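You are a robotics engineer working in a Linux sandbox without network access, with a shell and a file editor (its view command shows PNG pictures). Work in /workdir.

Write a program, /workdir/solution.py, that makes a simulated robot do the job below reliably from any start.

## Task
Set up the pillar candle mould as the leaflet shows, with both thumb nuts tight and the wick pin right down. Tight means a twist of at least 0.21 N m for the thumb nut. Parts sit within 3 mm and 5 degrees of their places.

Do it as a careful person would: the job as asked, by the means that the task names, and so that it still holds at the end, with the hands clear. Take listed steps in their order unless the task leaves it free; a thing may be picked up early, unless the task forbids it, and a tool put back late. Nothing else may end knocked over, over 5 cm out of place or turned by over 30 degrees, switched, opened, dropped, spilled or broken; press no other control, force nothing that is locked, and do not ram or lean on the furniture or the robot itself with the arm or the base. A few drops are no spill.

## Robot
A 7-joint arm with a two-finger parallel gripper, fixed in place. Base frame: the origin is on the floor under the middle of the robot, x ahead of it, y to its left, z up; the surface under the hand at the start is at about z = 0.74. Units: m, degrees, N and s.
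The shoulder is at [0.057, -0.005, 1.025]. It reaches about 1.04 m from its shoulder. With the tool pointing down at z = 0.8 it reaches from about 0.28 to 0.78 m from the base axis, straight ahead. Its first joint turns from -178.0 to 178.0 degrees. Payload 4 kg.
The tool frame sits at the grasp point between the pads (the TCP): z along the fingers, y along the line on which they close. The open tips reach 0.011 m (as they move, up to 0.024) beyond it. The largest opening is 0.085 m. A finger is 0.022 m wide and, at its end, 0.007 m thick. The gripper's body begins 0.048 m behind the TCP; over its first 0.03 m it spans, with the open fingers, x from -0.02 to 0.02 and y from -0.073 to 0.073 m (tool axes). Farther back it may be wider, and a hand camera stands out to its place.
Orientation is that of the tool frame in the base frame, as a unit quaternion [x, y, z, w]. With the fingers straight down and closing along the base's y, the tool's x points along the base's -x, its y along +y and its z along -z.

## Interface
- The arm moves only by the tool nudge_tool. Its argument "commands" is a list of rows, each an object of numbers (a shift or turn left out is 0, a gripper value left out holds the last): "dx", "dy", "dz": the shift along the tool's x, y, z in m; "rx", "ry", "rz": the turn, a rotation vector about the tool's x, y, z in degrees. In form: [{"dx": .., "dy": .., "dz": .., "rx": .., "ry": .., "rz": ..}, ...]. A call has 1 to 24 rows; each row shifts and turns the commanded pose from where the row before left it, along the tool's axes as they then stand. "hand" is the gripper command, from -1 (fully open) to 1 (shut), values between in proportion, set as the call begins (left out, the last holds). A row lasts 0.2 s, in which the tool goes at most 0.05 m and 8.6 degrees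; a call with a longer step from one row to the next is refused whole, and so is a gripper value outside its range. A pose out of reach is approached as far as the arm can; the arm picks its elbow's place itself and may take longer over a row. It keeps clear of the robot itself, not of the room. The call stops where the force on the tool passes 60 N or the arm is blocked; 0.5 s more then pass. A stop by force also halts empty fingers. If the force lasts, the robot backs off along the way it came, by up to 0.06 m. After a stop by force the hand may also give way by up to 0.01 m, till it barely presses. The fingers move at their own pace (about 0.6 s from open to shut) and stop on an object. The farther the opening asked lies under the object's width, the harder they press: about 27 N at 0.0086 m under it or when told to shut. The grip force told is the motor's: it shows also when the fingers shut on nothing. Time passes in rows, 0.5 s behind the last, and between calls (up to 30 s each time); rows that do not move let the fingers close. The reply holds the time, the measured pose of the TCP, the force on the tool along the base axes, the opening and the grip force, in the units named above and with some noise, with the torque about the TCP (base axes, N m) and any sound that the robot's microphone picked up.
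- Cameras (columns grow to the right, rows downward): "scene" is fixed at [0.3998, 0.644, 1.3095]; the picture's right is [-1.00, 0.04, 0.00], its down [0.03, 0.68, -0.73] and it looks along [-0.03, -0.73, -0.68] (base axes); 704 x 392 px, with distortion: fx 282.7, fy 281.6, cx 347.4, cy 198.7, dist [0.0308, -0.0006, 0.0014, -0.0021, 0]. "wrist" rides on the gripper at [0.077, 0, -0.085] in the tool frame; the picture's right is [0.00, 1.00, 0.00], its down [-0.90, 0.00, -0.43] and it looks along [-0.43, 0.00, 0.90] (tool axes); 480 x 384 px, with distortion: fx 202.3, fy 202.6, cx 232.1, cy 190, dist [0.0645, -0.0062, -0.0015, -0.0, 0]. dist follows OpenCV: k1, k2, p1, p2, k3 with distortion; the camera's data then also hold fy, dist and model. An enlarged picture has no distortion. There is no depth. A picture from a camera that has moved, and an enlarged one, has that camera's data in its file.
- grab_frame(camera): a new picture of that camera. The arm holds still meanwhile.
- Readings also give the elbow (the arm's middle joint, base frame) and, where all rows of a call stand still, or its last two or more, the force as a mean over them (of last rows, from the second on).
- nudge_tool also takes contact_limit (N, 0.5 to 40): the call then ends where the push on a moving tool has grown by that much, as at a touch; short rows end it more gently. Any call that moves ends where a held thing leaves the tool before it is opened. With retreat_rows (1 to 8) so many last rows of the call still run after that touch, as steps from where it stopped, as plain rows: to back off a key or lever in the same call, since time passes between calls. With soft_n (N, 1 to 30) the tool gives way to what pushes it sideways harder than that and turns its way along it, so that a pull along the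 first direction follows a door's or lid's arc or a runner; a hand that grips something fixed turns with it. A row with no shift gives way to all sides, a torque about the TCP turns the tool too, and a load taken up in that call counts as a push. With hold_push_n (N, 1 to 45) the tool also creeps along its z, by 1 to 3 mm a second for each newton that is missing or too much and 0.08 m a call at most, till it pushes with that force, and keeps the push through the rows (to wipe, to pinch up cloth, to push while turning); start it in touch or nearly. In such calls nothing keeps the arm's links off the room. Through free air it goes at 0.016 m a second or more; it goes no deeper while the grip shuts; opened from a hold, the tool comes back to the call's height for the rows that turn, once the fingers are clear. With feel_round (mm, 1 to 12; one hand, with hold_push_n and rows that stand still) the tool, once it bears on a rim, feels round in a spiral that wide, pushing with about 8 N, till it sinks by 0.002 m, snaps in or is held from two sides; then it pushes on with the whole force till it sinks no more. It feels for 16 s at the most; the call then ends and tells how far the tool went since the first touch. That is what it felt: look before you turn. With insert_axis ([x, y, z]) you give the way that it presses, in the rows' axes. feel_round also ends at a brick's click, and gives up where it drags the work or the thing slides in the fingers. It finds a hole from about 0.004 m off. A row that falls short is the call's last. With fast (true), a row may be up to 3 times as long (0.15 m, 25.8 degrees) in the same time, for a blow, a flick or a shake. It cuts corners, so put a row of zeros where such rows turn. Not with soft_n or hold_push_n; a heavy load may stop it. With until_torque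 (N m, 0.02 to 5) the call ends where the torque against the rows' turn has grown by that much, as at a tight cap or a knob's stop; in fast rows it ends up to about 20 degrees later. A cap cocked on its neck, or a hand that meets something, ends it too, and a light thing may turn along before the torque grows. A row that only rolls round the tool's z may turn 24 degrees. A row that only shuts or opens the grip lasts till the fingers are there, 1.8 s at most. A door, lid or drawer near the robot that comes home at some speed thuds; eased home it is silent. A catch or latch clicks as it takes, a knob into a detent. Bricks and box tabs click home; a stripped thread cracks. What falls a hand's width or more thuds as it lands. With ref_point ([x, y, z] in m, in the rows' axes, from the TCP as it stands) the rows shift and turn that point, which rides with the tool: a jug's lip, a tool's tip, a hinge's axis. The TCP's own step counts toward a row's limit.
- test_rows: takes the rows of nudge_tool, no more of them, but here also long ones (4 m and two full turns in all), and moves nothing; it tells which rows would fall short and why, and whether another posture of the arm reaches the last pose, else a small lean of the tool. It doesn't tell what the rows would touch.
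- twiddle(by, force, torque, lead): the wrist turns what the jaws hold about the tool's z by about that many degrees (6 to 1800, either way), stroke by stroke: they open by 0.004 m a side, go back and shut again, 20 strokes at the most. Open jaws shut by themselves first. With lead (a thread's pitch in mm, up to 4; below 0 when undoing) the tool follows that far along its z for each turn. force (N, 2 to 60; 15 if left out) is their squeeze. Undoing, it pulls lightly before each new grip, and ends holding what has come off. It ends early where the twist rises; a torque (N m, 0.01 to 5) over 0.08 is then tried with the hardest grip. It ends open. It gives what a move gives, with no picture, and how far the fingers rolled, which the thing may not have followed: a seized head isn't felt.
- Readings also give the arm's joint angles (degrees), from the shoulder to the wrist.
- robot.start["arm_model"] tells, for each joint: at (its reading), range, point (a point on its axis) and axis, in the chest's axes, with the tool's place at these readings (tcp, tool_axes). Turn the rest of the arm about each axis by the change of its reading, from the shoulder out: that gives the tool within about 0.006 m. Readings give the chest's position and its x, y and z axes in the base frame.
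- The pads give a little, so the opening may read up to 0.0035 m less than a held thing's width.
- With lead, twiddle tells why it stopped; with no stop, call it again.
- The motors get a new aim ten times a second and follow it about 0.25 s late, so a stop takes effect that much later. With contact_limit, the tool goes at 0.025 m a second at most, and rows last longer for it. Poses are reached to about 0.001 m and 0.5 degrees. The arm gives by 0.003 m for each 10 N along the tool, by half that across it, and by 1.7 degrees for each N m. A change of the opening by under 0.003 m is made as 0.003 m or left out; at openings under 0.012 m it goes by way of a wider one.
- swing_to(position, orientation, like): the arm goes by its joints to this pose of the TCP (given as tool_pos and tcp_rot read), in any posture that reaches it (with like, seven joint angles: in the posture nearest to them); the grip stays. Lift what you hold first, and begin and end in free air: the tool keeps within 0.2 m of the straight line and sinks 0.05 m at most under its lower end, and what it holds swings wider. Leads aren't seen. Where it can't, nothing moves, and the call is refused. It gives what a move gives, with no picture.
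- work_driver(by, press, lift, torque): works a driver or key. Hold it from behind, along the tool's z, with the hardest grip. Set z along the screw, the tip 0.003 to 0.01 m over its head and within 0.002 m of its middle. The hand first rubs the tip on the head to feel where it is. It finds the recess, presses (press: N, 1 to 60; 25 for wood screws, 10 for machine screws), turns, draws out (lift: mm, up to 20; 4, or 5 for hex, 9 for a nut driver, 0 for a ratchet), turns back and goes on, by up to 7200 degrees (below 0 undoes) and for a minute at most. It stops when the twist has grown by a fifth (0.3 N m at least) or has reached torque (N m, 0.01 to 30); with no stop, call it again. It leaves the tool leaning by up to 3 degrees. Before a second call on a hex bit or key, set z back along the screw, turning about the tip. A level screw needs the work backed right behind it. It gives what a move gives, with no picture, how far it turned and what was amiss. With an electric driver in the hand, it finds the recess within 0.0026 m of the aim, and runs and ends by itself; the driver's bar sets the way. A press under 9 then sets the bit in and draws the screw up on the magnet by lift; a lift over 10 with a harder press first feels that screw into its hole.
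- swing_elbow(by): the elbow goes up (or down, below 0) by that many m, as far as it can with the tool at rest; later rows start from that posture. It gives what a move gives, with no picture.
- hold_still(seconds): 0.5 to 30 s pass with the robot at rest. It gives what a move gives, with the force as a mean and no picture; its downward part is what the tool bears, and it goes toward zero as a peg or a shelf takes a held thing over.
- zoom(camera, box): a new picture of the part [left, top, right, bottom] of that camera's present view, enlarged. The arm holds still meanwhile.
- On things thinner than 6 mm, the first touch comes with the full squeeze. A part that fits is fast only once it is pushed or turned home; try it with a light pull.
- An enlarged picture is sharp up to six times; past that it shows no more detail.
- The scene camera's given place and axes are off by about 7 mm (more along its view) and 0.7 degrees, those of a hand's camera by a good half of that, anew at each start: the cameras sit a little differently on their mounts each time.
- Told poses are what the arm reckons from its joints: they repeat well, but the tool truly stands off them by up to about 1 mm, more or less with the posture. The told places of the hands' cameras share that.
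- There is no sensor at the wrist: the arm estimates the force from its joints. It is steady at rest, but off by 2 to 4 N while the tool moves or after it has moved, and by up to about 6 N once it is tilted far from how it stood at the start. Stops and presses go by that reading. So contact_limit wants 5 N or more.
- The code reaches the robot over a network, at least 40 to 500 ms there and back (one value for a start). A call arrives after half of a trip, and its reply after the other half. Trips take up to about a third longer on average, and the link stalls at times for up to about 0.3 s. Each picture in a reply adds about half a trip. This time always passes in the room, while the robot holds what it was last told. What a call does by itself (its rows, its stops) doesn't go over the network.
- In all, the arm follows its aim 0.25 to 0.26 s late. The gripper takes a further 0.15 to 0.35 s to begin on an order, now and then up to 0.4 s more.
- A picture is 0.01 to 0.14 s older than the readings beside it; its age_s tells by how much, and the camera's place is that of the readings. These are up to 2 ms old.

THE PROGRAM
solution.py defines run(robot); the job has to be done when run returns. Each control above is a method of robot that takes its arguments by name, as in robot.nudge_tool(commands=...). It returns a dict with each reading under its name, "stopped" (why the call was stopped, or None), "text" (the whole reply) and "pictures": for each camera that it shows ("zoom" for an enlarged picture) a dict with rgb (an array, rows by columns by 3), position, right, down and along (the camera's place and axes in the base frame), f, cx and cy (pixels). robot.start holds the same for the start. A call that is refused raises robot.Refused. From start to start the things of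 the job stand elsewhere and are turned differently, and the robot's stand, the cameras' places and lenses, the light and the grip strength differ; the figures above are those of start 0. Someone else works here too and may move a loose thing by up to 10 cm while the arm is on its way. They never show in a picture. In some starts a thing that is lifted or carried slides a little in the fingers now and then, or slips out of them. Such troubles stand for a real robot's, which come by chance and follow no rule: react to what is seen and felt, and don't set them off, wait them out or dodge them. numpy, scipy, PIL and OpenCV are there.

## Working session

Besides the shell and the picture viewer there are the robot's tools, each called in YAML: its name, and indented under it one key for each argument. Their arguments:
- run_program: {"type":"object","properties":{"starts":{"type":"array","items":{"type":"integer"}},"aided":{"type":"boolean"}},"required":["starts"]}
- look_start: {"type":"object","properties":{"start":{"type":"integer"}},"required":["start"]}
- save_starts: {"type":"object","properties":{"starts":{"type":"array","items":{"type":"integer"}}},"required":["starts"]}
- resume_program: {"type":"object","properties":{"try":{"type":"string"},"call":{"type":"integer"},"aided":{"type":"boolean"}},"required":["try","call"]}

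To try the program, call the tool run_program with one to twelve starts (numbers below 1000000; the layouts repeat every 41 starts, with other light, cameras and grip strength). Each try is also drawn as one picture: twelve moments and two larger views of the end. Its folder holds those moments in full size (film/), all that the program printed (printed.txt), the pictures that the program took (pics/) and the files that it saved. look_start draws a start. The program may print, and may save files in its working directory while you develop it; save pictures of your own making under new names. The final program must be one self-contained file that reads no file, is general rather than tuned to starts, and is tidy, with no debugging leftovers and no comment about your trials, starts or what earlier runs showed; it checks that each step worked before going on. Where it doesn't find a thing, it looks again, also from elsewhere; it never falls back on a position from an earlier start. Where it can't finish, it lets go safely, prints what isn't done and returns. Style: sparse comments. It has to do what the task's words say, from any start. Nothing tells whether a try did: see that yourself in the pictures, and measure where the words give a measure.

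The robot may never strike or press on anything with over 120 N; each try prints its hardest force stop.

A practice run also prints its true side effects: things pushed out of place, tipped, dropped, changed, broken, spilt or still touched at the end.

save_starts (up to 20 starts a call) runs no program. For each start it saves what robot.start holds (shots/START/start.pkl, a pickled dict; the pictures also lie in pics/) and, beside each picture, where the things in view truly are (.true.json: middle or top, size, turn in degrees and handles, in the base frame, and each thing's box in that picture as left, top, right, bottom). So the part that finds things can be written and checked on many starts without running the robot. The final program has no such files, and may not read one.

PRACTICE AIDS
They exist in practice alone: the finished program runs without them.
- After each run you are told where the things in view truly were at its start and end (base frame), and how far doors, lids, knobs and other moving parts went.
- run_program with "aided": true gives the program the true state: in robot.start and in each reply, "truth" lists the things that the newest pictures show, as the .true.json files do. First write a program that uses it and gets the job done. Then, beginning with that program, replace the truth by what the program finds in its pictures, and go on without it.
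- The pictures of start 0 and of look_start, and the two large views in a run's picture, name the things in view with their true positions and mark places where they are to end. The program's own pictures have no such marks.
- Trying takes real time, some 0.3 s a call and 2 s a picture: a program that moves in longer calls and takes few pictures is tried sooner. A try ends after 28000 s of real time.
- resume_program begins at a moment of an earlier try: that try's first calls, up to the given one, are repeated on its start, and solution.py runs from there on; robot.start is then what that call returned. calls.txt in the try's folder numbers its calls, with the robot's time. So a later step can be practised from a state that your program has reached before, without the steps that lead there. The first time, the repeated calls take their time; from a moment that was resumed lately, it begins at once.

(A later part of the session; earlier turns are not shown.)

View /workdir/dev/v.png

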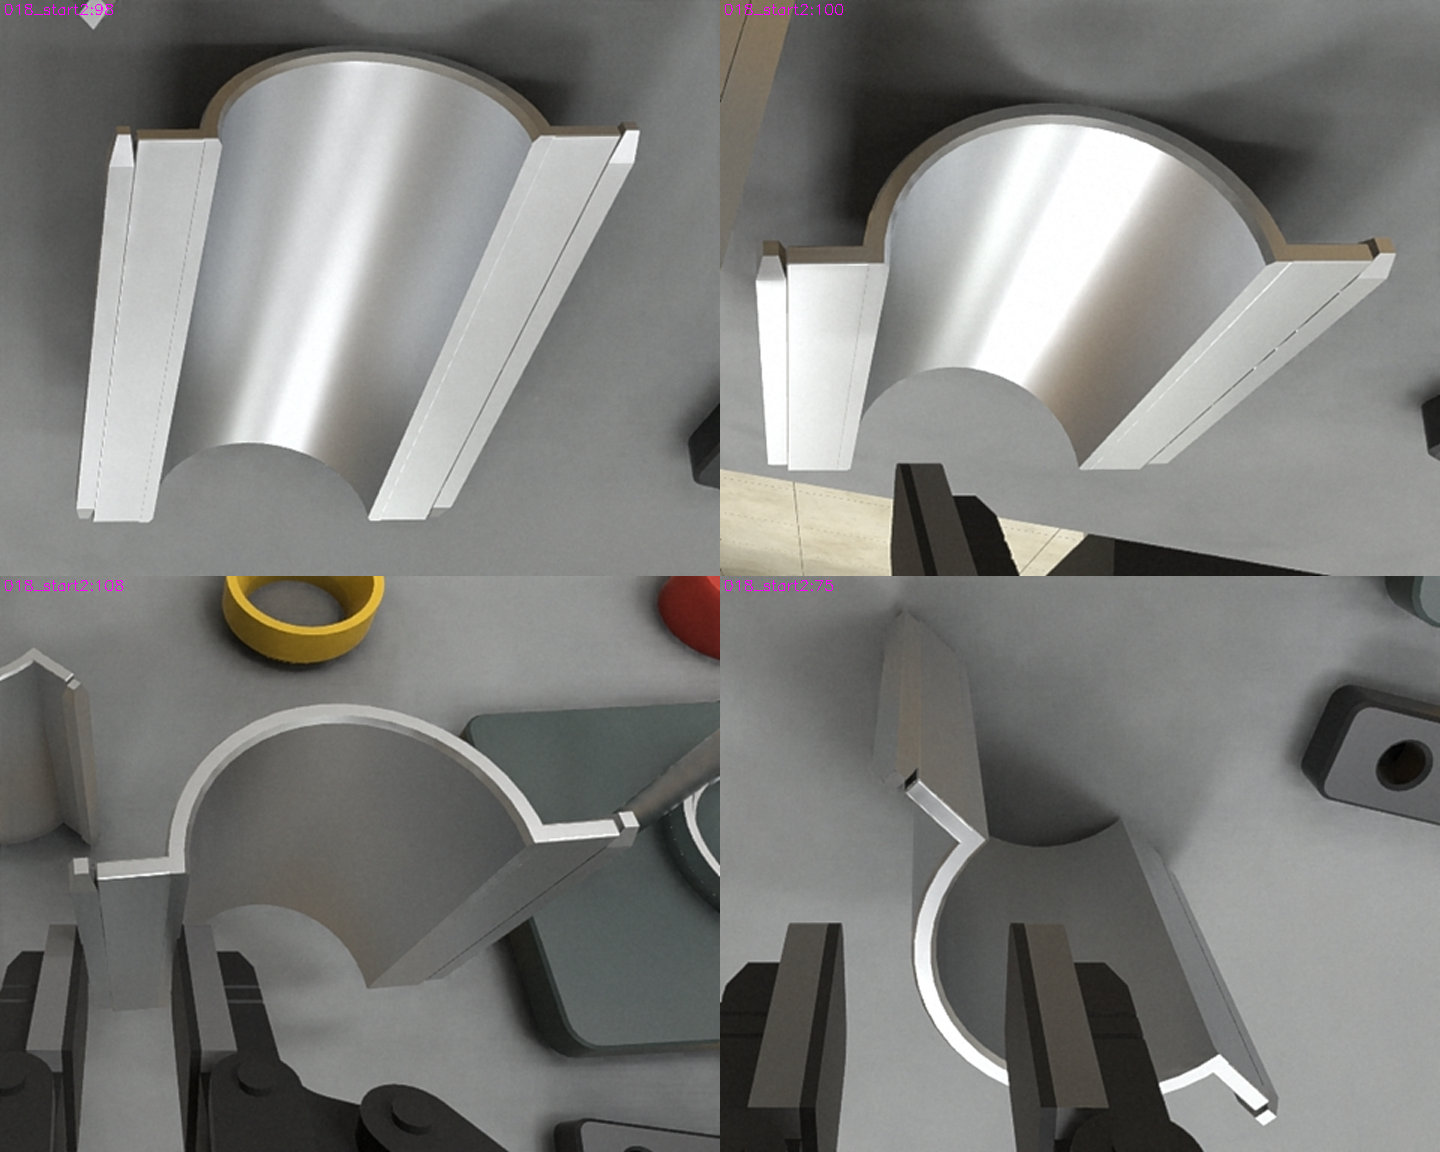

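```bash
cd /workdir && ls && ls runs | tail -30 && cat build.sh && wc -l src/*.py && cat src/10_geom.py src/20_parts.py
```

```text
__pycache__
bak
build.sh
dev
pics
runs
shots
solution.py
src
start0
007_start0
008_start4
009_start0
010_start0
011_start0
012_start0
013_start0
014_start1
014_start2
014_start4
014_start8
015_start10
015_start17
015_start2
015_start4
015_start6
015_start8
016_start17
016_start6
016_start8
017_start17
017_start2
017_start3
017_start4
017_start5
017_start7
017_start8
017_start9
018_start2
018_start9
#!/bin/bash
# build.sh final | build.sh [extra.py] | build.sh resume RUNDIR CALL [extra.py]
cd /workdir
if [ "$1" = final ]; then cat src/*.py | grep -v '#DEV' > solution.py
elif [ "$1" = resume ]; then (cat src/[1-3]*.py dev/hooks.py src/[4-9]*.py $4; echo; echo "STATE=($3,'$(base64 -w0 $2/state$(printf %03d $3).pkl)')"; cat dev/wrap.py) > solution.py
else cat src/[1-3]*.py dev/hooks.py src/[4-9]*.py $1 dev/wrap.py > solution.py; fi
python3 -m py_compile solution.py
  126 src/10_geom.py
  318 src/20_parts.py
  281 src/30_vision.py
  149 src/50_plan.py
   71 src/55_bench.py
  136 src/58_arm.py
  200 src/60_eyes.py
  483 src/70_job.py
 1764 total
"""Assembles the pillar candle mould: plug, halves, clips, collar, bridge, thumb nuts, wick pin.

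Parts are found by fitting their edges to pictures of the wrist camera. Poses are 4x4 matrices in the base
frame; lengths are in m and angles in degrees, except in the part drawings, which are in mm.
"""
import copy
import functools
import itertools

import cv2
import numpy as np
from scipy.ndimage import gaussian_filter1d
from scipy.spatial import cKDTree
from scipy.spatial.transform import Rotation

MM = 0.001
TABLE = 0.74
SHOULDER = np.array([0.06, 0.0, 1.025])
UPPER_ARM, FOREARM, WRIST_TO_TCP = 0.4208, 0.3143, 0.309
FULL_OPENING = 0.085
OUT_OF_REACH = 'out of reach'


def shift(x=0.0, y=0.0, z=0.0):
    T = np.eye(4)
    T[:3, 3] = x, y, z
    return T


def turn(axis, angle):
    T = np.eye(4)
    T[:3, :3] = Rotation.from_euler(axis, angle, degrees=True).as_matrix()
    return T


def twists(deltas):
    """Poses from rows of (shift, rotation vector in radians)."""
    deltas = np.atleast_2d(deltas)
    T = np.tile(np.eye(4), (len(deltas), 1, 1))
    T[:, :3, :3] = Rotation.from_rotvec(deltas[:, 3:]).as_matrix()
    T[:, :3, 3] = deltas[:, :3]
    return T


def untwist(T):
    return np.r_[T[:3, 3], Rotation.from_matrix(T[:3, :3]).as_rotvec()]


def inv(T):
    return np.linalg.inv(T)


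def apply(T, points):
    return points @ T[:3, :3].T + T[:3, 3]


def norm(v):
    return np.linalg.norm(v, axis=-1)


def wrap(angle):
    return (angle + 180) % 360 - 180


def heading(T):
    return np.degrees(np.arctan2(T[1, 0], T[0, 0]))


def lean(T):
    return np.degrees(np.arccos(min(1.0, abs(T[2, 2]))))


def standing(T):
    return T[2, 2] > 0.75


def angle_between(A, B):
    return np.degrees(Rotation.from_matrix(A[:3, :3].T @ B[:3, :3]).magnitude())


def apart(A, B):
    return norm(A[:2, 3] - B[:2, 3])


def azimuth(point):
    return np.degrees(np.arctan2(point[1] - SHOULDER[1], point[0] - SHOULDER[0]))


def raised(T, by):
    return shift(z=by) @ T


def hand_down(point, yaw):
    """Tool pose with the fingers straight down and the camera's side towards yaw."""
    return shift(*point) @ turn('z', yaw) @ turn('x', 180)


def roll(tool):
    """How far the camera's side is turned from pointing away from the robot: about the last joint's angle."""
    upright = Rotation.align_vectors([[0, 0, -1]], [tool[:3, 2]])[0].apply(tool[:3, 0])
    return wrap(np.degrees(np.arctan2(upright[1], upright[0])) - azimuth(wrist(tool)))


def wrist(tool):
    return tool[:3, 3] - WRIST_TO_TCP * tool[:3, 2]


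def stretch(tool):
    return norm(wrist(tool) - SHOULDER)


def bend(tool):
    """The turn from the forearm's direction to the tool's with the elbow on top, as a rotation vector in degrees."""
    arm = wrist(tool) - SHOULDER
    length = norm(arm)
    drop = np.arccos(np.clip((length ** 2 + FOREARM ** 2 - UPPER_ARM ** 2) / (2 * length * FOREARM), -1, 1))
    pitch = np.arctan2(arm[2], norm(arm[:2])) - drop
    forearm = np.r_[np.cos(pitch) * arm[:2] / norm(arm[:2]), np.sin(pitch)]
    return Rotation.align_vectors([tool[:3, 2]], [forearm])[0].as_rotvec(degrees=True)


def tip_reach(opening):
    """How far the fingertips stand beyond the TCP at an opening."""
    return np.sqrt(0.05715 ** 2 - (opening / 2 - 0.005) ** 2) - 0.0321


class Shape:
    """A drawing of a part: edges to look for, and solids that hide things or are in the way."""

    def __init__(self, name, spacing=1.5, colour=None, levels=(), period=360):
        self.name, self.spacing, self.colour, self.period = name, spacing, colour, period
        self.levels = [z * MM for z in levels]
        self.points, self.tangents, self.face = (np.zeros((0, 3)) for _ in range(3))
        self.barrels, self.rims, self.boxes, self.tubes, self.rests = [], [], [], [], []

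    def add(self, points, tangents):
        self.points = np.vstack([self.points, points * MM])
        self.tangents = np.vstack([self.tangents, tangents])

    def spread(self, length):
        count = max(2, int(round(length / self.spacing)))
        return (np.arange(count) + 0.5) / count

    def line(self, a, b):
        a, b = np.array(a, float), np.array(b, float)
        parts = self.spread(norm(b - a))
        self.add(a + np.outer(parts, b - a), np.tile((b - a) / norm(b - a), (len(parts), 1)))

    def arc(self, radius, z, x=0, span=(0, 360)):
        first, last = np.radians(span)
        a = first + (last - first) * self.spread(max(radius, 5) * (last - first))
        self.add(np.c_[x + radius * np.cos(a), radius * np.sin(a), z + 0 * a], np.c_[-np.sin(a), np.cos(a), 0 * a])

    def barrel(self, radius, low, high, x=0, half=False):
        """An upright cylinder whose outline is an edge."""
        self.barrels.append((radius * MM, (low + (high - low) * self.spread(high - low)) * MM, x * MM, half))

    def rim(self, radius, z, slopes):
        """A blunt round edge that shows only in outline; slopes are the elevations of its two faces' normals."""
        self.rims.append((radius * MM, z * MM, np.radians(slopes), 2 * np.pi * self.spread(2 * np.pi * radius)))

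    def box(self, xs, ys, zs):
        limits = np.array([xs, ys, zs]) * MM
        self.boxes.append((limits.mean(1), abs(limits[:, 1] - limits[:, 0]) / 2))

    def tube(self, inner, outer, low, high, x=0, half=False):
        self.tubes.append((inner * MM, outer * MM, low * MM, high * MM, x * MM, half))

    def paint(self, points):
        self.face = np.vstack([self.face, np.array(points) * MM])

    def paint_ring(self, radius, z, span=(0, 360)):
        self.paint([(radius * np.cos(a), radius * np.sin(a), z) for a in np.radians(np.linspace(*span, 17)[1:])])

    def rest(self, pitch, spin, width, height, z, ys=(0,)):
        """A way to lie when fallen, and where to grip it then: at z and ys, with the fingertips at that height."""
        pose = turn('y', pitch) @ turn('z', spin)
        pose = shift(*-apply(pose, self.middle())[:2], -apply(pose, self.skin())[:, 2].min()) @ pose
        spots = [(*apply(pose, np.array([0, y, z]) * MM)[:2], height * MM) for y in ys]
        self.rests.append((pose, width * MM, spots))

    def middle(self):
        return (self.skin().min(0) + self.skin().max(0)) / 2

    def edges(self, eye):
        points, tangents = [self.points], [self.tangents]
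        for radius, heights, x, half in self.barrels:
            away = np.hypot(eye[0] - x, eye[1])
            for side in (-1, 1) if away > 1.5 * radius else ():
                a = np.arctan2(eye[1], eye[0] - x) + side * np.arccos(radius / away)
                if not half or np.cos(a) > 0.15:
                    points.append(np.c_[0 * heights + x + radius * np.cos(a), 0 * heights + radius * np.sin(a), heights])
                    tangents.append(np.tile([0.0, 0, 1], (len(heights), 1)))
        for radius, z, slopes, a in self.rims:
            outward = eye[0] * np.cos(a) + eye[1] * np.sin(a) - radius
            a = a[np.not_equal(*(outward * np.cos(s) + (eye[2] - z) * np.sin(s) > 0 for s in slopes))]
            points.append(np.c_[radius * np.cos(a), radius * np.sin(a), z + 0 * a])
            tangents.append(np.c_[-np.sin(a), np.cos(a), 0 * a])
        return np.vstack(points), np.vstack(tangents)

    def distance(self, P):
        """Signed distance from the solids."""
        def outside(*excess):
            return np.sqrt(sum(np.maximum(e, 0) ** 2 for e in excess)) + np.minimum(np.maximum.reduce(excess), 0)
        x, y, z = P[..., 0], P[..., 1], P[..., 2]
        nearest = np.full(x.shape, np.inf)
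        for middle, half in self.boxes:
            nearest = np.minimum(nearest, outside(*(abs(c - m) - h for c, m, h in zip((x, y, z), middle, half))))
        for inner, outer, low, high, x0, half in self.tubes:
            r = np.hypot(x - x0, y)
            excess = [np.maximum(r - outer, inner - r if inner else -1), np.maximum(z - high, low - z)]
            nearest = np.minimum(nearest, outside(*excess, *([x0 - x] if half else [])))
        return nearest

    def skin(self):
        """Points spread over the solids' surfaces, for clearance checks."""
        if not hasattr(self, 'cloud'):
            def steps(low, high):
                return np.linspace(low, high, int((high - low) / 0.006) + 2)
            cloud = []
            for middle, half in self.boxes:
                grid = np.array(list(itertools.product(*(steps(-h, h) for h in half))))
                cloud += list(middle + grid[(abs(grid) > half - 1e-6).any(1)])
            for inner, outer, low, high, x0, half in self.tubes:
                angles = steps(-np.pi * outer, np.pi * outer) / outer / (2 if half else 1)
                rings = [(outer, z) for z in steps(low, high)] + [(inner, low), (inner, high)]
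                cloud += [(x0 + r * np.cos(a), r * np.sin(a), z) for r, z in rings for a in angles]
            self.cloud = np.array(cloud)
        return self.cloud


def draw_foot():
    s = Shape('foot', 2.0, colour=(-0.13, -0.02, 0.15), levels=(15.4, 26), period=180)
    for k in (-1, 1):
        s.line((k * 79.8, -45, 15.4), (k * 79.8, 45, 15.4))
        s.line((-70, k * 54.9, 15.4), (70, k * 54.9, 15.4))
        for radius in (30.1, 32.5):
            s.arc(radius, 26, span=(k * 90 + 11, k * 90 + 169))
        s.arc(3, 140, x=k * 60)
        s.barrel(3.95, 70, 136, x=k * 60)
        s.tube(0, 4, 16, 139, x=k * 60)
    s.box((-79.5, 79.5), (-54.5, 54.5), (0, 15.4))
    s.tube(29.5, 32.5, 16, 25.8)
    s.paint([(x, y, 15.4) for x in (-65, -45, 45, 65) for y in (-40, -20, 20, 40)])
    return s


def draw_plug():
    s = Shape('plug', colour=(1.15, -0.1, 0.45), levels=(19.75, 22), period=0)
    s.arc(7.4, 22)
    s.rim(22.25, 22, (36, 90))
    s.rim(23.9, 19.75, (0, 36))
    s.rim(23.9, 0.8, (-90, 0))
    s.barrel(23.9, 3, 19)
    s.tube(0, 23.8, 0.8, 19.75)
    s.tube(0, 22.25, 0, 21.8)
    s.paint_ring(15, 22)
    s.rest(90, 0, 48, 14, 15)
    s.rest(180, 0, 48, 3, 0)
    return s


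def draw_half():
    """The origin is on the mould's axis; the wall bulges towards x."""
    s = Shape('half', colour=(0, 0, 0.25), levels=(79.8,))
    for outer, inner, z in ((27.45, 25.2, 79.8), (27.8, 24.5, 0)):
        s.arc(outer, z, span=(-82, 82))
        s.arc(inner, z, span=(-88, 88))
    for k in (-1, 1):
        s.spacing = 1.0
        s.line((0.25, k * 26, 79.8), (0.25, k * 37.5, 79.8))
        s.line((2.8, k * 28, 79.8), (2.8, k * 37.5, 79.8))
        for x in (1.2, 3.75):
            s.line((x, k * 39.1, 79.8), (x, k * 40.9, 79.8))
        s.line((1.3, k * 41, 79.8), (3.6, k * 41, 79.8))
        s.spacing = 1.5
        s.line((0.25, k * 25, 0), (0.25, k * 41.5, 0))
        s.line((2.8, k * 28.5, 0), (2.8, k * 37.5, 0))
        s.spacing = 2.5
        for x, y in ((0.25, 24.5), (0.25, 42.05), (5.1, 42.05), (5.1, 37.85)):
            s.line((x, k * y, 3), (x, k * y, 73))
        s.box((0.25, 2.8), (k * 26, k * 41), (0, 79.8))
        s.box((0.25, 5.1), (k * 37.85, k * 42.05), (0, 75))
    s.tube(24.5, 27.6, 0, 78, half=True)
    s.tube(25.2, 27.45, 70, 79.8, half=True)
    s.barrel(27.6, 3, 77, half=True)
    s.paint_ring(26.3, 79.8, span=(-80, 80))
    s.rest(90, 0, 18.5, 18.5, 40, (-33, 33))
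    s.rest(90, 180, 54, 6, 40)
    return s


def draw_clip():
    """The slot opens towards -y."""
    s = Shape('clip', 1.0, colour=(0.7, -0.7, 0.4), levels=(59.7,))
    for z in (0.3, 59.7):
        s.line((-8.4, 6.2, z), (8.4, 6.2, z))
        s.line((-5.3, 2.7, z), (5.3, 2.7, z))
        for k in (-1, 1):
            s.line((k * 8.9, -5.7, z), (k * 8.9, 5.7, z))
            s.line((k * 8.4, -6.2, z), (k * 4.2, -6.2, z))
            s.line((k * 5.75, 2.3, z), (k * 5.75, -2.5, z))
            s.line((k * 3.75, -5.8, z), (k * 3.75, -3.2, z))
    s.spacing = 2.5
    s.box((-8.9, 8.9), (2.7, 6.2), (0.3, 59.7))
    for k in (-1, 1):
        for x, y in ((8.8, 6.1), (8.8, -6.1), (3.8, -6.1)):
            s.line((k * x, y, 2), (k * x, y, 58))
        s.box((k * 5.75, k * 8.9), (-6.2, 6.2), (0.3, 59.7))
        s.box((k * 3.75, k * 8.9), (-6.2, -2.9), (0.3, 59.7))
        s.paint([(k * 7.3, y, 59.7) for y in (-4, -1, 2, 4.5)] + [(k * x, 4.5, 59.7) for x in (1.5, 4.5)])
    for spin in (0, 90, 180, 270):
        s.rest(90, spin, 18 if spin % 180 else 12.5, 2.2, 30)
    return s


def draw_collar():
    s = Shape('collar', colour=(0.2, -1.2, 0.55), levels=(21,), period=0)
    s.arc(28.5, 21)
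    s.arc(24.9, 21)
    s.arc(28.5, 6)
    s.barrel(28.5, 7, 20)
    s.tube(24.9, 28.5, 6, 21)
    s.tube(21.5, 24.5, 0, 7)
    s.arc(24.2, 0)
    s.arc(21.8, 0)
    s.paint_ring(26.7, 21)
    s.rest(90, 0, 57, 18.5, 15)
    s.rest(180, 0, 57, 2.2, 0)
    return s


def draw_bridge():
    s = Shape('bridge', colour=(0, 0.02, 0.2), levels=(11.5, 22), period=180)
    s.arc(8, 21.8)
    s.arc(4.5, 21.8)
    for k in (-1, 1):
        s.arc(5.6, 11.7, x=k * 60)
        for z in (0.5, 11.5):
            s.line((k * 74.8, -7, z), (k * 74.8, 7, z))
            s.line((-70, k * 11, z), (70, k * 11, z))
        s.paint([(k * x, y, 11.5) for x in (18, 28, 38, 48) for y in (-5, 5)])
    s.box((-74.5, 74.5), (-11, 11), (0.5, 11.5))
    s.tube(0, 8, 11, 21.8)
    return s


def draw_nut():
    s = Shape('nut', 1.0, colour=(0.22, -0.95, 0.75), levels=(17,), period=0)
    s.arc(14.5, 17)
    s.arc(4.3, 17)
    s.tube(4.3, 14.5, 5, 17)
    s.tube(4.3, 9, 0, 5)
    s.arc(14.5, 5)
    s.arc(9, 0)
    s.arc(4.3, 0)
    s.paint_ring(9.5, 17)
    s.rest(90, 0, 29, 4.5, 15)
    s.rest(180, 0, 29, 2.2, 0)
    return s


def draw_pin():
    """The origin is at the tip."""
    s = Shape('pin', 1.0, colour=(0.38, -0.3, 0.25), levels=(126.3, 128.5), period=0)
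    s.arc(7, 128.5)
    s.arc(9, 126.3)
    s.arc(9, 110.3)
    s.barrel(9, 112, 125)
    s.spacing = 2.0
    s.barrel(1.95, 3, 106)
    s.tube(0, 9, 110.3, 126.3)
    s.tube(0, 7, 108.5, 128.3)
    s.tube(0, 2, 0, 108.5)
    s.paint_ring(4, 128.5)
    s.rest(86.4, 0, 18, 2.2, 114)
    return s


def draw_block():
    s = Shape('block', 2.0, colour=(0.24, -0.35, 0.22), levels=(39.5,), period=90)
    for k in (-1, 1):
        s.line((k * 29.8, -25, 39.5), (k * 29.8, 25, 39.5))
        s.line((-25, k * 29.8, 39.5), (25, k * 29.8, 39.5))
    s.arc(3, 39.5)
    s.box((-29.5, 29.5), (-29.5, 29.5), (0, 39.5))
    s.paint_ring(18, 39.5)
    return s


def draw_leaflet():
    """The origin is in the middle of the lower edge."""
    s = Shape('leaflet')
    s.box((0, 2), (-220, 220), (0, 305))
    return s


def draw_hand(opening):
    return gripper_shape(round(opening, 3))


@functools.lru_cache(maxsize=None)
def gripper_shape(opening):
    """The gripper, in the tool's axes."""
    s = Shape('hand')
    gap, tip = opening / 2 / MM, tip_reach(opening) / MM
    for k in (-1, 1):
        s.box((-11, 11), (k * gap, k * (gap + 8)), (tip - 20, tip))
        s.box((-11, 11), (k * gap, k * (gap + 13)), (tip - 38, tip - 20))
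        s.box((-14, 14), (k * gap, k * (gap + 27)), (tip - 55, tip - 38))
        s.box((-19.5, 19.5), (k * min(gap + 3, 12), k * (gap + 27)), (-48, tip - 47))
    s.box((-20, 20), (-73, 73), (-78, -48))
    s.tube(0, 40, -125, -72)
    s.tube(0, 48, -320, -125)
    return s


def draw_fingertips():
    """The edges of the fully open fingertips that the wrist camera sees, in the tool's axes."""
    s = Shape('fingertips')
    for k in (-1, 1):
        s.spacing = 1.5
        for x, y in ((11, 44.29), (11, 49.35), (-11, 42.73)):
            s.line((x, k * y, -24.6), (x, k * y, 5.7))
        s.spacing = 0.4
        for x, inner, outer, z in ((11, 45, 48.6, -25.6), (10.7, 43.4, 48.6, 8.88), (-11, 43, 44.7, -25.6)):
            s.line((x, k * inner, z), (x, k * outer, z))
    return s


def draw_fittings():
    s = Shape('fittings')
    s.box((60, 105), (-17, 17), (-125, -76))
    s.box((35, 90), (-10, 10), (-130, -103))
    s.box((35, 92), (-47, 47), (-165, -126))
    s.box((-64, -35), (-22, 22), (-138, -88))
    return s


FOOT, PLUG, HALF, CLIP, COLLAR = draw_foot(), draw_plug(), draw_half(), draw_clip(), draw_collar()
BRIDGE, NUT, PIN, BLOCK = draw_bridge(), draw_nut(), draw_pin(), draw_block()
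LEAFLET, FINGERTIPS, FITTINGS = draw_leaflet(), draw_fingertips(), draw_fittings()
```

```bash
cd /workdir && cat src/30_vision.py src/50_plan.py
```

```text
SIGHT_STEPS = np.r_[1.2:12:1.2, 12:60:2, 60:300:3] * MM


class View:
    """A picture, with the tool's pose and opening and the camera's pose in the tool's axes."""

    def __init__(self, picture, tool, opening, camera):
        self.image = picture['rgb'].astype(np.float32)
        self.size = np.array(self.image.shape[1::-1])
        self.focal, self.centre = picture['f'], np.array([picture['cx'], picture['cy']])
        self.eye, self.axes = apply(tool, camera[:3, 3]), tool[:3, :3] @ camera[:3, :3]
        self.tool, self.hand = tool, draw_hand(opening)
        self.fields = {}

    def project(self, P):
        d = (P - self.eye) @ self.axes
        return self.focal * d[..., :2] / np.maximum(d[..., 2:], 1e-3) + self.centre

    def shows(self, pixels, border=3):
        return ((pixels > border) & (pixels < self.size - 1 - border)).all(-1)

    def pixel_size(self, point):
        return max((point - self.eye) @ self.axes[:, 2], 0.02) / self.focal

    def field(self, scale):
        """Edge directions as doubled-angle vectors of length up to 1, in the picture shrunk by scale."""
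        if scale not in self.fields:
            image = cv2.resize(self.image, None, fx=1 / scale, fy=1 / scale, interpolation=cv2.INTER_AREA)
            self.fields[scale] = edge_field(image)
        return self.fields[scale]

    def chroma(self):
        """Logarithms of red and blue over green, with the colour cast taken off."""
        logs = np.log(cv2.GaussianBlur(self.image, (0, 0), 0.8) + 6)
        chroma = logs[..., [0, 2]] - logs[..., 1:2]
        grey = chroma[(norm(chroma) < 0.12) & (logs[..., 1] > 4.2)]
        return chroma - (np.median(grey, 0) if len(grey) > 2000 else 0)


def sample(image, pixels):
    flat = pixels.reshape(-1, pixels.shape[-2], 2).astype(np.float32)
    values = cv2.remap(image, flat, None, cv2.INTER_LINEAR, borderMode=cv2.BORDER_CONSTANT)
    return values.reshape(pixels.shape[:-1] + image.shape[2:])


def edge_field(image):
    smooth = cv2.GaussianBlur(image, (0, 0), 0.7)
    gx, gy = (cv2.Sobel(smooth, cv2.CV_32F, *order) / 8 for order in ((1, 0), (0, 1)))
    power = (gx * gx + gy * gy).mean(-1)
    field = np.stack([(gx * gx - gy * gy).mean(-1), 2 * (gx * gy).mean(-1)], -1)
    return cv2.GaussianBlur(field / (power + 12)[..., None], (0, 0), 0.7)


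def doubled_normals(directions):
    x, y = directions[..., 0], directions[..., 1]
    return np.stack([y * y - x * x, -2 * x * y], -1) / (x * x + y * y + 1e-18)[..., None]


def likeness(chroma, shape):
    return np.exp(-(norm(chroma - np.float32(shape.colour[:2])) / shape.colour[2]) ** 4)


def unhidden(points, eye, solid, place, margin):
    """Which points the eye sees past a solid; place takes both into the solid's axes."""
    rays, lengths = eye - points, norm(eye - points)[:, None]
    along = points[:, None] + rays[:, None] * np.minimum(SIGHT_STEPS / lengths, 1)[..., None]
    return (solid.distance(apply(place, along)) > margin).all(1)


def visible_edges(shape, pose, view, others=()):
    """The edge points and tangents, in the part's axes, that nothing known hides; foreshortened edges are thinned."""
    eye = apply(inv(pose), view.eye)
    points, tangents = shape.edges(eye)
    broadside = norm(np.cross(eye - points, tangents)) / norm(eye - points)
    keep = view.shows(view.project(apply(pose, points))) & (broadside > 0.2 + 0.65 * (np.arange(len(points)) * 0.618 % 1))
    margins = 0.35 * np.gradient(SIGHT_STEPS)
    for solid, place, margin in [(shape, pose, -0.3 * MM), (view.hand, view.tool, MM)] + [(s, T, margins) for s, T in others]:
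        keep[keep] = unhidden(points[keep], eye, solid, inv(place) @ pose, margin)
    return points[keep], tangents[keep]


def top_view(shape, rest):
    """A part from above: its level edges as (height, points, tangents), and points on its coloured faces."""
    eye = apply(inv(rest), np.array([0, 0, 1.0]))
    points, tangents = shape.edges(eye)
    if standing(rest):
        levels, face, band = shape.levels, shape.face, 0.4 * MM
    else:
        seen = unhidden(points, eye, shape, np.eye(4), -0.3 * MM)
        points, tangents = apply(rest, points[seen]), tangents[seen] @ rest[:3, :3].T
        heights, counts = np.unique(np.round(points[:, 2] / 0.004) * 0.004, return_counts=True)
        levels, band = [heights[i] for i in np.argsort(-counts)[:3]], 2 * MM
        face = apply(rest, shape.skin()[unhidden(shape.skin(), eye, shape, np.eye(4), 0.2 * MM)])
    groups = [(z, (abs(tangents[:, 2]) < 0.3) & (abs(points[:, 2] - z) < band)) for z in levels]
    return [(z, points[chosen], tangents[chosen]) for z, chosen in groups], face


def level_frame(shape, pose):
    """Level axes at a part's middle, with x along its axis if it lies."""
    x, y = pose[:2, 2 if lean(pose) > 45 else 0]
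    return shift(*apply(pose, shape.middle())) @ turn('z', np.degrees(np.arctan2(y, x)))


def nearest_edges(view, points, tangents, reach):
    """For projected edge points: where the picture has an edge within reach pixels, its normal, and if it has."""
    pixels = view.project(points)
    along = view.project(points + 1e-4 * tangents) - pixels
    along /= norm(along)[:, None] + 1e-12
    normals = along[:, ::-1] * [-1, 1]
    offsets = np.arange(-reach - 3, reach + 3.1, 0.5)
    line = pixels[:, None] + normals[:, None] * offsets[:, None]
    profiles = [sample(view.image, line + side * along[:, None]) for side in (-1.5, 0, 1.5)]
    slope = 2 * norm(gaussian_filter1d(sum(profiles) / 3, 1.6, axis=1, order=1))
    sideways = gaussian_filter1d(norm(profiles[2] - profiles[0]) / 3, 1.6, axis=1)
    peak = (slope >= np.roll(slope, 1, 1)) & (slope > np.roll(slope, -1, 1)) & (slope > 3) & (slope > 1.8 * sideways)
    merit = np.sqrt(slope) * np.exp(-(offsets / reach) ** 2) * (peak & (abs(offsets) <= reach) & view.shows(line, 2))
    best, rows = np.clip(merit.argmax(1), 1, len(offsets) - 2), np.arange(len(points))
    a, b, c = (slope[rows, best + k] for k in (-1, 0, 1))
    found = offsets[best] + 0.5 * np.clip(0.5 * (a - c) / (a - 2 * b + c - 1e-9), -1, 1)
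    return pixels + normals * found[:, None], normals, merit.max(1) > 0


def descend(residuals, x, sigma, softness):
    """Robust Gauss-Newton steps; sigma is how far each unknown is expected to lie from zero."""
    free = np.flatnonzero(sigma)
    for _ in range(3):
        r = residuals(x)
        J = np.stack([(residuals(x + 1e-3 * sigma * (np.arange(len(x)) == i)) - r) / 1e-3 for i in free], 1)
        weights = 0.3 / (1 + (r / softness) ** 2)
        step = np.linalg.solve(J.T @ (J * weights[:, None]) + np.eye(len(free)), J.T @ (weights * r) + x[free] / sigma[free])
        x = x.copy()
        x[free] -= step * sigma[free]
    return x


class Fit:
    """Fits a part to views. span is how far it may lie from the guess: mm along and degrees about the axes of pivot."""

    def __init__(self, shape, guess, views, span, others=(), pivot=None):
        self.shape, self.guess, self.views, self.others = shape, guess, views, others
        self.pivot = guess if pivot is None else pivot
        self.span = np.r_[np.array(span[:3]) * MM, np.radians(span[3:])]
        self.quality, self.count, self.pose = 0.0, 0, guess
        edges = self.edges(guess)
        if sum(len(points) for _, points, _ in edges) >= 20:
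            scale, starts = self.search(edges)
            self.quality, self.count, self.pose = max((self.refine(x, scale) for x in starts), key=lambda r: r[0])

    def poses(self, deltas):
        return self.pivot @ twists(deltas) @ inv(self.pivot) @ self.guess

    def edges(self, pose):
        edges = [(view, *visible_edges(self.shape, pose, view, self.others)) for view in self.views]
        return [entry for entry in edges if len(entry[1])]

    def search(self, edges):
        local = apply(inv(self.pivot) @ self.guess, np.vstack([points for _, points, _ in edges]))
        levers = np.r_[1, 1, 1, [np.sqrt((np.delete(local, i, 1) ** 2).sum(1).mean()) for i in range(3)]]
        pixel = np.median([view.pixel_size(apply(self.guess, points.mean(0))) for view, points, _ in edges])
        for scale in (1, 1.5, 2, 3, 4, 6, 8, 12):
            counts = np.round(self.span * levers / (1.8 * pixel * scale)).astype(int)
            if np.prod(2 * counts + 1) <= 5000:
                break
        grid = np.array(list(itertools.product(*(np.linspace(-s, s, 2 * n + 1) if n else [0] for s, n in zip(self.span, counts)))))
        poses, scores = self.poses(grid), 0
        stride = 1 + len(local) // 250
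        for view, points, tangents in edges:
            both = np.stack([points[::stride], points[::stride] + 1e-4 * tangents[::stride]])
            pixels, ahead = view.project(both[:, None] @ poses[:, :3, :3].transpose(0, 2, 1) + poses[:, None, :3, 3])
            found = sample(view.field(scale), (pixels + 0.5) / scale - 0.5)
            scores = scores + (found * doubled_normals(ahead - pixels)).sum((1, 2))
        starts = []
        for _ in range(3):
            starts.append(grid[scores.argmax()])
            scores[norm((grid - starts[-1]) * levers) < 3.2 * pixel * scale] = -np.inf
            if not np.isfinite(scores).any():
                break
        if self.shape is HALF and self.span[5] > 0.03:
            # One edge of a thin flange is easily taken for the other.
            starts += [starts[0] + [0, 0, 0, 0, 0, a] for a in (-0.06, 0.06)]
        return scale, starts

    def refine(self, x, scale):
        for index, reach in enumerate((2 * scale + 2, scale + 2, 3, 2.5)):
            pose = self.poses(x)[0]
            if index % 2 == 0:
                edges = self.edges(pose)
            if not edges:
                return 0.0, 0, self.guess
            seen = [nearest_edges(view, apply(pose, points), tangents @ pose[:3, :3].T, reach)
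                    for view, points, tangents in edges]

            def residuals(delta):
                T = self.poses(delta)[0]
                return np.concatenate([((view.project(apply(T, points)) - at) * normals).sum(1)[ok]
                                       for (view, points, _), (at, normals, ok) in zip(edges, seen)])
            x = descend(residuals, x, self.span / 2, max(0.6, reach / 4))
        count = sum(len(points) for _, points, _ in edges)
        return np.exp(-(residuals(x) / 1.5) ** 2).sum() / max(count, 20), count, self.poses(x)[0]


class Plan:
    """Views merged into plans of the table at the heights of the parts' tops."""

    STEP = 1.25 * MM

    def __init__(self, views, low, high):
        self.views, self.low, self.layers = views, np.array(low), {}
        xs, ys = (np.arange(a, b, self.STEP) for a, b in zip(low, high))
        self.grid = np.stack(np.meshgrid(xs, ys), -1)
        self.chromas = [view.chroma() for view in views]

    def layer(self, z):
        if z not in self.layers:
            points = np.dstack([self.grid, np.full(self.grid.shape[:2], TABLE + z)])
            field, count, chromas = np.zeros(self.grid.shape, np.float32), np.zeros(self.grid.shape[:2], np.float32), []
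            for view, chroma in zip(self.views, self.chromas):
                coarse = view.shows(view.project(points[::8, ::8]), -20)
                if not coarse.any():
                    continue
                window = tuple(slice(8 * max(i.min() - 1, 0), 8 * i.max() + 9) for i in np.nonzero(coarse))
                pixels = view.project(points[window])
                inside = cv2.erode(view.shows(pixels, 1).astype(np.float32), np.ones((7, 7)))
                field[window] += edge_field(sample(cv2.GaussianBlur(view.image, (0, 0), 0.6), pixels)) * inside[..., None]
                count[window] += inside
                chromas.append((window, inside, sample(chroma, pixels)))
            self.layers[z] = field / (count + 0.3)[..., None], count, chromas
        return self.layers[z]

    def stamp(self, points, values, radius):
        """A template with the values at the points."""
        image = np.zeros((2 * radius + 1, 2 * radius + 1) + values.shape[1:], np.float32)
        cells = np.round(points[:, :2] / self.STEP).astype(int) + radius
        np.add.at(image, (cells[:, 1], cells[:, 0]), values)
        return image

    def leaflet(self):
        """The leaflet's pose; its lower edge is the longest step from the table up to white."""
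        points = np.dstack([self.grid, np.full(self.grid.shape[:2], TABLE)])[:, self.grid[0, :, 0] > 0.55]
        step, count = 0, 0.1
        for view in self.views:
            grey = np.log(cv2.GaussianBlur(view.image, (0, 0), 2).mean(-1) + 6)
            near, far = (view.project(points + [x, 0, 0]) for x in (-0.005, 0.005))
            inside = view.shows(near) & view.shows(far)
            step, count = step + np.clip(sample(grey, far) - sample(grey, near), -0.25, 0.25) * inside, count + inside
        line = np.outer(np.arange(-0.21, 0.21, self.STEP), [0, 1, 0])
        scores = {yaw: cv2.filter2D(np.float32(step / count), -1, self.stamp(apply(turn('z', yaw), line), np.ones(len(line)), 170),
                                    borderType=cv2.BORDER_CONSTANT) for yaw in range(-30, 31)}
        yaw = max(scores, key=lambda a: scores[a].max())
        return shift(*points.reshape(-1, 3)[scores[yaw].argmax()]) @ turn('z', yaw) @ turn('y', 30)

    def candidates(self, shape, rest, height=0.0):
        """The likeliest poses of a part that rests in this way at this height, as (score, pose), best first."""
        groups, face = top_view(shape, rest)
        radius = int(norm(apply(rest, shape.skin())[:, :2]).max() / self.STEP) + 4
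        total = sum(len(points) for _, points, _ in groups)
        _, count, chromas = self.layer(groups[0][0] + height)
        tint = np.zeros_like(count)
        for window, inside, chroma in chromas:
            tint[window] += likeness(chroma, shape) * inside
        tint /= np.maximum(count, 1)
        best, yaws = np.full(count.shape, -1.0, np.float32), np.zeros(count.shape, np.float32)
        for yaw in np.arange(0, max(shape.period, 1) if lean(rest) < 45 else 360, min(20, 200 / radius)):
            R = turn('z', yaw)
            score = 0
            for z, points, tangents in groups:
                template = self.stamp(apply(R, points), doubled_normals(apply(R, tangents)), radius)
                for channel in range(2):
                    score += cv2.filter2D(self.layer(z + height)[0][..., channel], -1, template[..., channel]) / total
            template = self.stamp(apply(R, face), np.ones(len(face)) / len(face), radius)
            score = score * (0.1 + cv2.filter2D(tint, -1, template))
            yaws[score > best] = yaw
            best = np.maximum(best, score)
        poses = []
        for _ in range(4):
            cell = np.unravel_index(best.argmax(), best.shape)
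            poses.append((best[cell], shift(*self.grid[cell], TABLE + height) @ turn('z', yaws[cell]) @ rest))
            best[norm(self.grid - self.grid[cell]) < 0.018] = -1
        return poses


CARRY = TABLE + 0.158
REACH = 0.727


class Grasp:
    """The tool's pose in the axes of a part that rests so; the lowest corner of the fingertips is at the height of spot."""

    def __init__(self, spot, yaw, tilt, width, play, depth, cost=0.0, rest=np.eye(4)):
        self.width, self.open = width, min(width + play, FULL_OPENING)
        self.cost, self.up = cost + abs(tilt) / 8, rest[2, :3]
        slant = np.radians(abs(tilt))
        lift = depth * np.cos(slant) + 0.011 * np.sin(slant)
        self.tool = (inv(rest) @ shift(*spot) @ shift(z=lift) @ turn('z', yaw) @ turn('x', 180) @ turn('y', tilt)
                     @ shift(z=depth - tip_reach(width)))


def grasps(shape):
    tilts = (0, -10, 10, -20, 20, -30, 30, -40, 40)
    if shape is HALF:
        return [Grasp((0.0258 * np.cos(np.radians(a)), 0.0258 * np.sin(np.radians(a)), 0.058), a + side, tilt, 0.005, 0.017, 0.01,
                      abs(abs(a) - 45) / 10) for a in (-65, -55, -45, -35, -15, 15, 35, 45, 55, 65) for side in (-90, 90) for tilt in tilts]
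    if shape is CLIP:
        return [Grasp((0, y, z), side, tilt, 0.018, 0.014, depth, cost) for side in (-90, 90) for tilt in tilts + (-5, 5, -15, 15)
                for y, z, depth, cost in ((0.003, 0.044, 0.008, 0), (0.0075, 0.048, 0.005, 4))]
    if shape is BRIDGE:
        return ([Grasp((0, 0, 0.0025), 0, tilt, 0.022, 0.014, 0.004) for tilt in tilts[:5]]
                + [Grasp((0, 0, 0.0128), yaw, tilt, 0.016, 0.014, 0.004, 4) for yaw in range(0, 180, 30) for tilt in tilts[:5]])
    if shape is FOOT:
        return [Grasp((0, 0, 0.0178), yaw, tilt, 0.065, 0.014, 0.004) for yaw in (-50, -35, -20, 20, 35, 50) for tilt in tilts[:7]]
    low, width, depth = {PLUG: (0.012, 0.048, 0.004), COLLAR: (0.0085, 0.057, 0.006), NUT: (0.005, 0.029, 0.006),
                         PIN: (0.111, 0.018, 0.008)}[shape]
    return [Grasp((0, 0, low), 0, tilt, width, 0.014, depth) for tilt in tilts]


def fallen_grasps(shape):
    return [Grasp(spot, yaw, side * tilt, width, 0.014, 0.005, 0, rest) for rest, width, spots in shape.rests for spot in spots
            for yaw in (0, 180) for side in (-1, 1) for tilt in (5, 18, 30, 38, 45, 52, 60)]


def twins(shape, pose):
    """The poses in which a part looks and fits the same."""
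    lying = lean(pose) > 45
    poses = [pose @ turn('z', a) for a in np.arange(0, 360, shape.period or (180 if lying else 15))]
    return poses + [pose @ shift(z=0.06) @ turn('y', 180)] if shape is CLIP and lying else poses


def overbend(tool):
    """How far the wrist would be bent too far; a rolled hand draws the elbow aside, which bends it more."""
    return norm(bend(tool)) + abs(roll(tool)) / 16 - 112


def pulled_in(tool):
    """The pose moved towards the robot and straightened, if need be, till the arm reaches it."""
    arm = wrist(tool) - SHOULDER
    allowed = np.sqrt(max(REACH ** 2 - arm[2] ** 2, 0.01))
    tool = shift(*(arm[:2] * min(0.0, allowed / norm(arm[:2]) - 1))) @ tool
    excess = overbend(tool)
    if excess > 0:
        tool[:3, :3] = Rotation.from_rotvec(-0.7 * excess * bend(tool) / norm(bend(tool)), degrees=True).as_matrix() @ tool[:3, :3]
    return tool


def climb(tool, bottom):
    """Poses up from the tool's, till a point now at height bottom clears everything on the table."""
    rise = max(CARRY - bottom, 0.01)
    return [pulled_in(raised(tool, h)) for h in np.linspace(0, rise, int(rise / 0.02) + 2)[1:]]


def lowest(shape, pose):
    return apply(pose, shape.skin())[:, 2].min()


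def gap(solids, cloud):
    """The least distance between posed shapes and a cloud of points."""
    least = 0.05
    for shape, pose in solids:
        local = apply(inv(pose), cloud)
        extent = shape.skin()
        local = local[((local > extent.min(0) - 0.02) & (local < extent.max(0) + 0.02)).all(1)]
        least = min(least, shape.distance(local).min(initial=1))
    return least


def posture_cost(tool, spare=1):
    """What a pose costs the arm; spare scales the reserve that is kept from the arm's limits."""
    if (stretch(tool) > REACH - 0.005 * spare or abs(roll(tool)) > 155 - 5 * spare or overbend(tool) > -2 * spare
            or norm(wrist(tool)[:2] - SHOULDER[:2]) < 0.2 or tool[2, 2] > -0.45):
        return np.inf
    return 100 * max(0.0, stretch(tool) - 0.68) + max(0.0, abs(roll(tool)) - 100) / 25 + max(0.0, lean(tool) - 45) / 5


def access_cost(shape, pose, grasp, cloud, lift, spare=1):
    """What it costs to come from above to a part with this grasp and to leave again; inf if that can't be done.

    The part has to go straight up by lift before it is free; with a lift of 0 it is left where it is.
    """
    tool = pose @ grasp.tool
    cost = max(posture_cost(tool, spare), posture_cost(raised(tool, lift), spare))
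    if not np.isfinite(cost):
        return cost
    hands = [draw_hand(opening) for opening in (grasp.width, grasp.open)]
    if min(lowest(part, tool) for part in hands + [FITTINGS]) < TABLE + 0.0015 * spare:
        return np.inf
    near = cloud[norm(cloud[:, :2] - (tool[:2, 3] + wrist(tool)[:2]) / 2) < 0.25]
    way = climb(tool, lowest(shape, pose) if lift else lowest(hands[1], tool))
    room = min(gap([(hands[0], tool)], near), *(gap([(hands[1], T), (FITTINGS, T)], near) for T in [tool] + way))
    swept = gap([(shape, T @ inv(grasp.tool)) for T in way if lift and apart(T, tool) + angle_between(T, tool) * MM > MM], cloud)
    if room < 0.0015 * spare or swept < 0.003 * spare:
        return np.inf
    return cost + max(0.0, 0.008 - room) * 600


def best_access(shape, poses, grasp, cloud, lift, limit=np.inf, spare=1):
    """The cheapest of the poses to take or leave a part in with this grasp, as (cost, pose)."""
    best = limit, None
    for bound, pose in sorted(((posture_cost(T @ grasp.tool, spare), T) for T in poses), key=lambda entry: entry[0]):
        if bound >= best[0]:
            break
        cost = access_cost(shape, pose, grasp, cloud, lift, spare)
        if cost < best[0]:
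            best = cost, pose
    return best


def plan_touch(shape, pose, choices, cloud):
    """The best of the grasps for a part that stays in its place, made out for that very pose."""
    best = np.inf, None
    for grasp in sorted(choices, key=lambda g: g.cost):
        cost, twin = best_access(shape, twins(shape, pose), grasp, cloud, 0, best[0] - grasp.cost, 0.5)
        if twin is not None:
            grasp.tool = inv(pose) @ twin @ grasp.tool
            best = cost + grasp.cost, grasp
    if best[1] is None:
        raise Trouble(f'the hand cannot get at the {shape.name}')
    return best[1]


def plan_transfer(shape, start, goals, cloud, lifts):
    """The best grasp to bring a part to one of the goals, with the twins of start and goal that it is meant for."""
    best = np.inf, None
    for grasp in sorted(grasps(shape) if standing(start) else fallen_grasps(shape), key=lambda g: g.cost):
        sources = [T for T in twins(shape, start) if T[2, :3] @ grasp.up > 0.7]
        taking, source = best_access(shape, sources, grasp, cloud, lifts[0], best[0] - grasp.cost)
        if source is not None:
            leaving, goal = best_access(shape, goals, grasp, cloud, lifts[1], best[0] - grasp.cost - taking)
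            if goal is not None:
                best = grasp.cost + taking + leaving, (grasp, source, goal)
    note('plan', shape.name, best[0])  #DEV
    return best[1]
```

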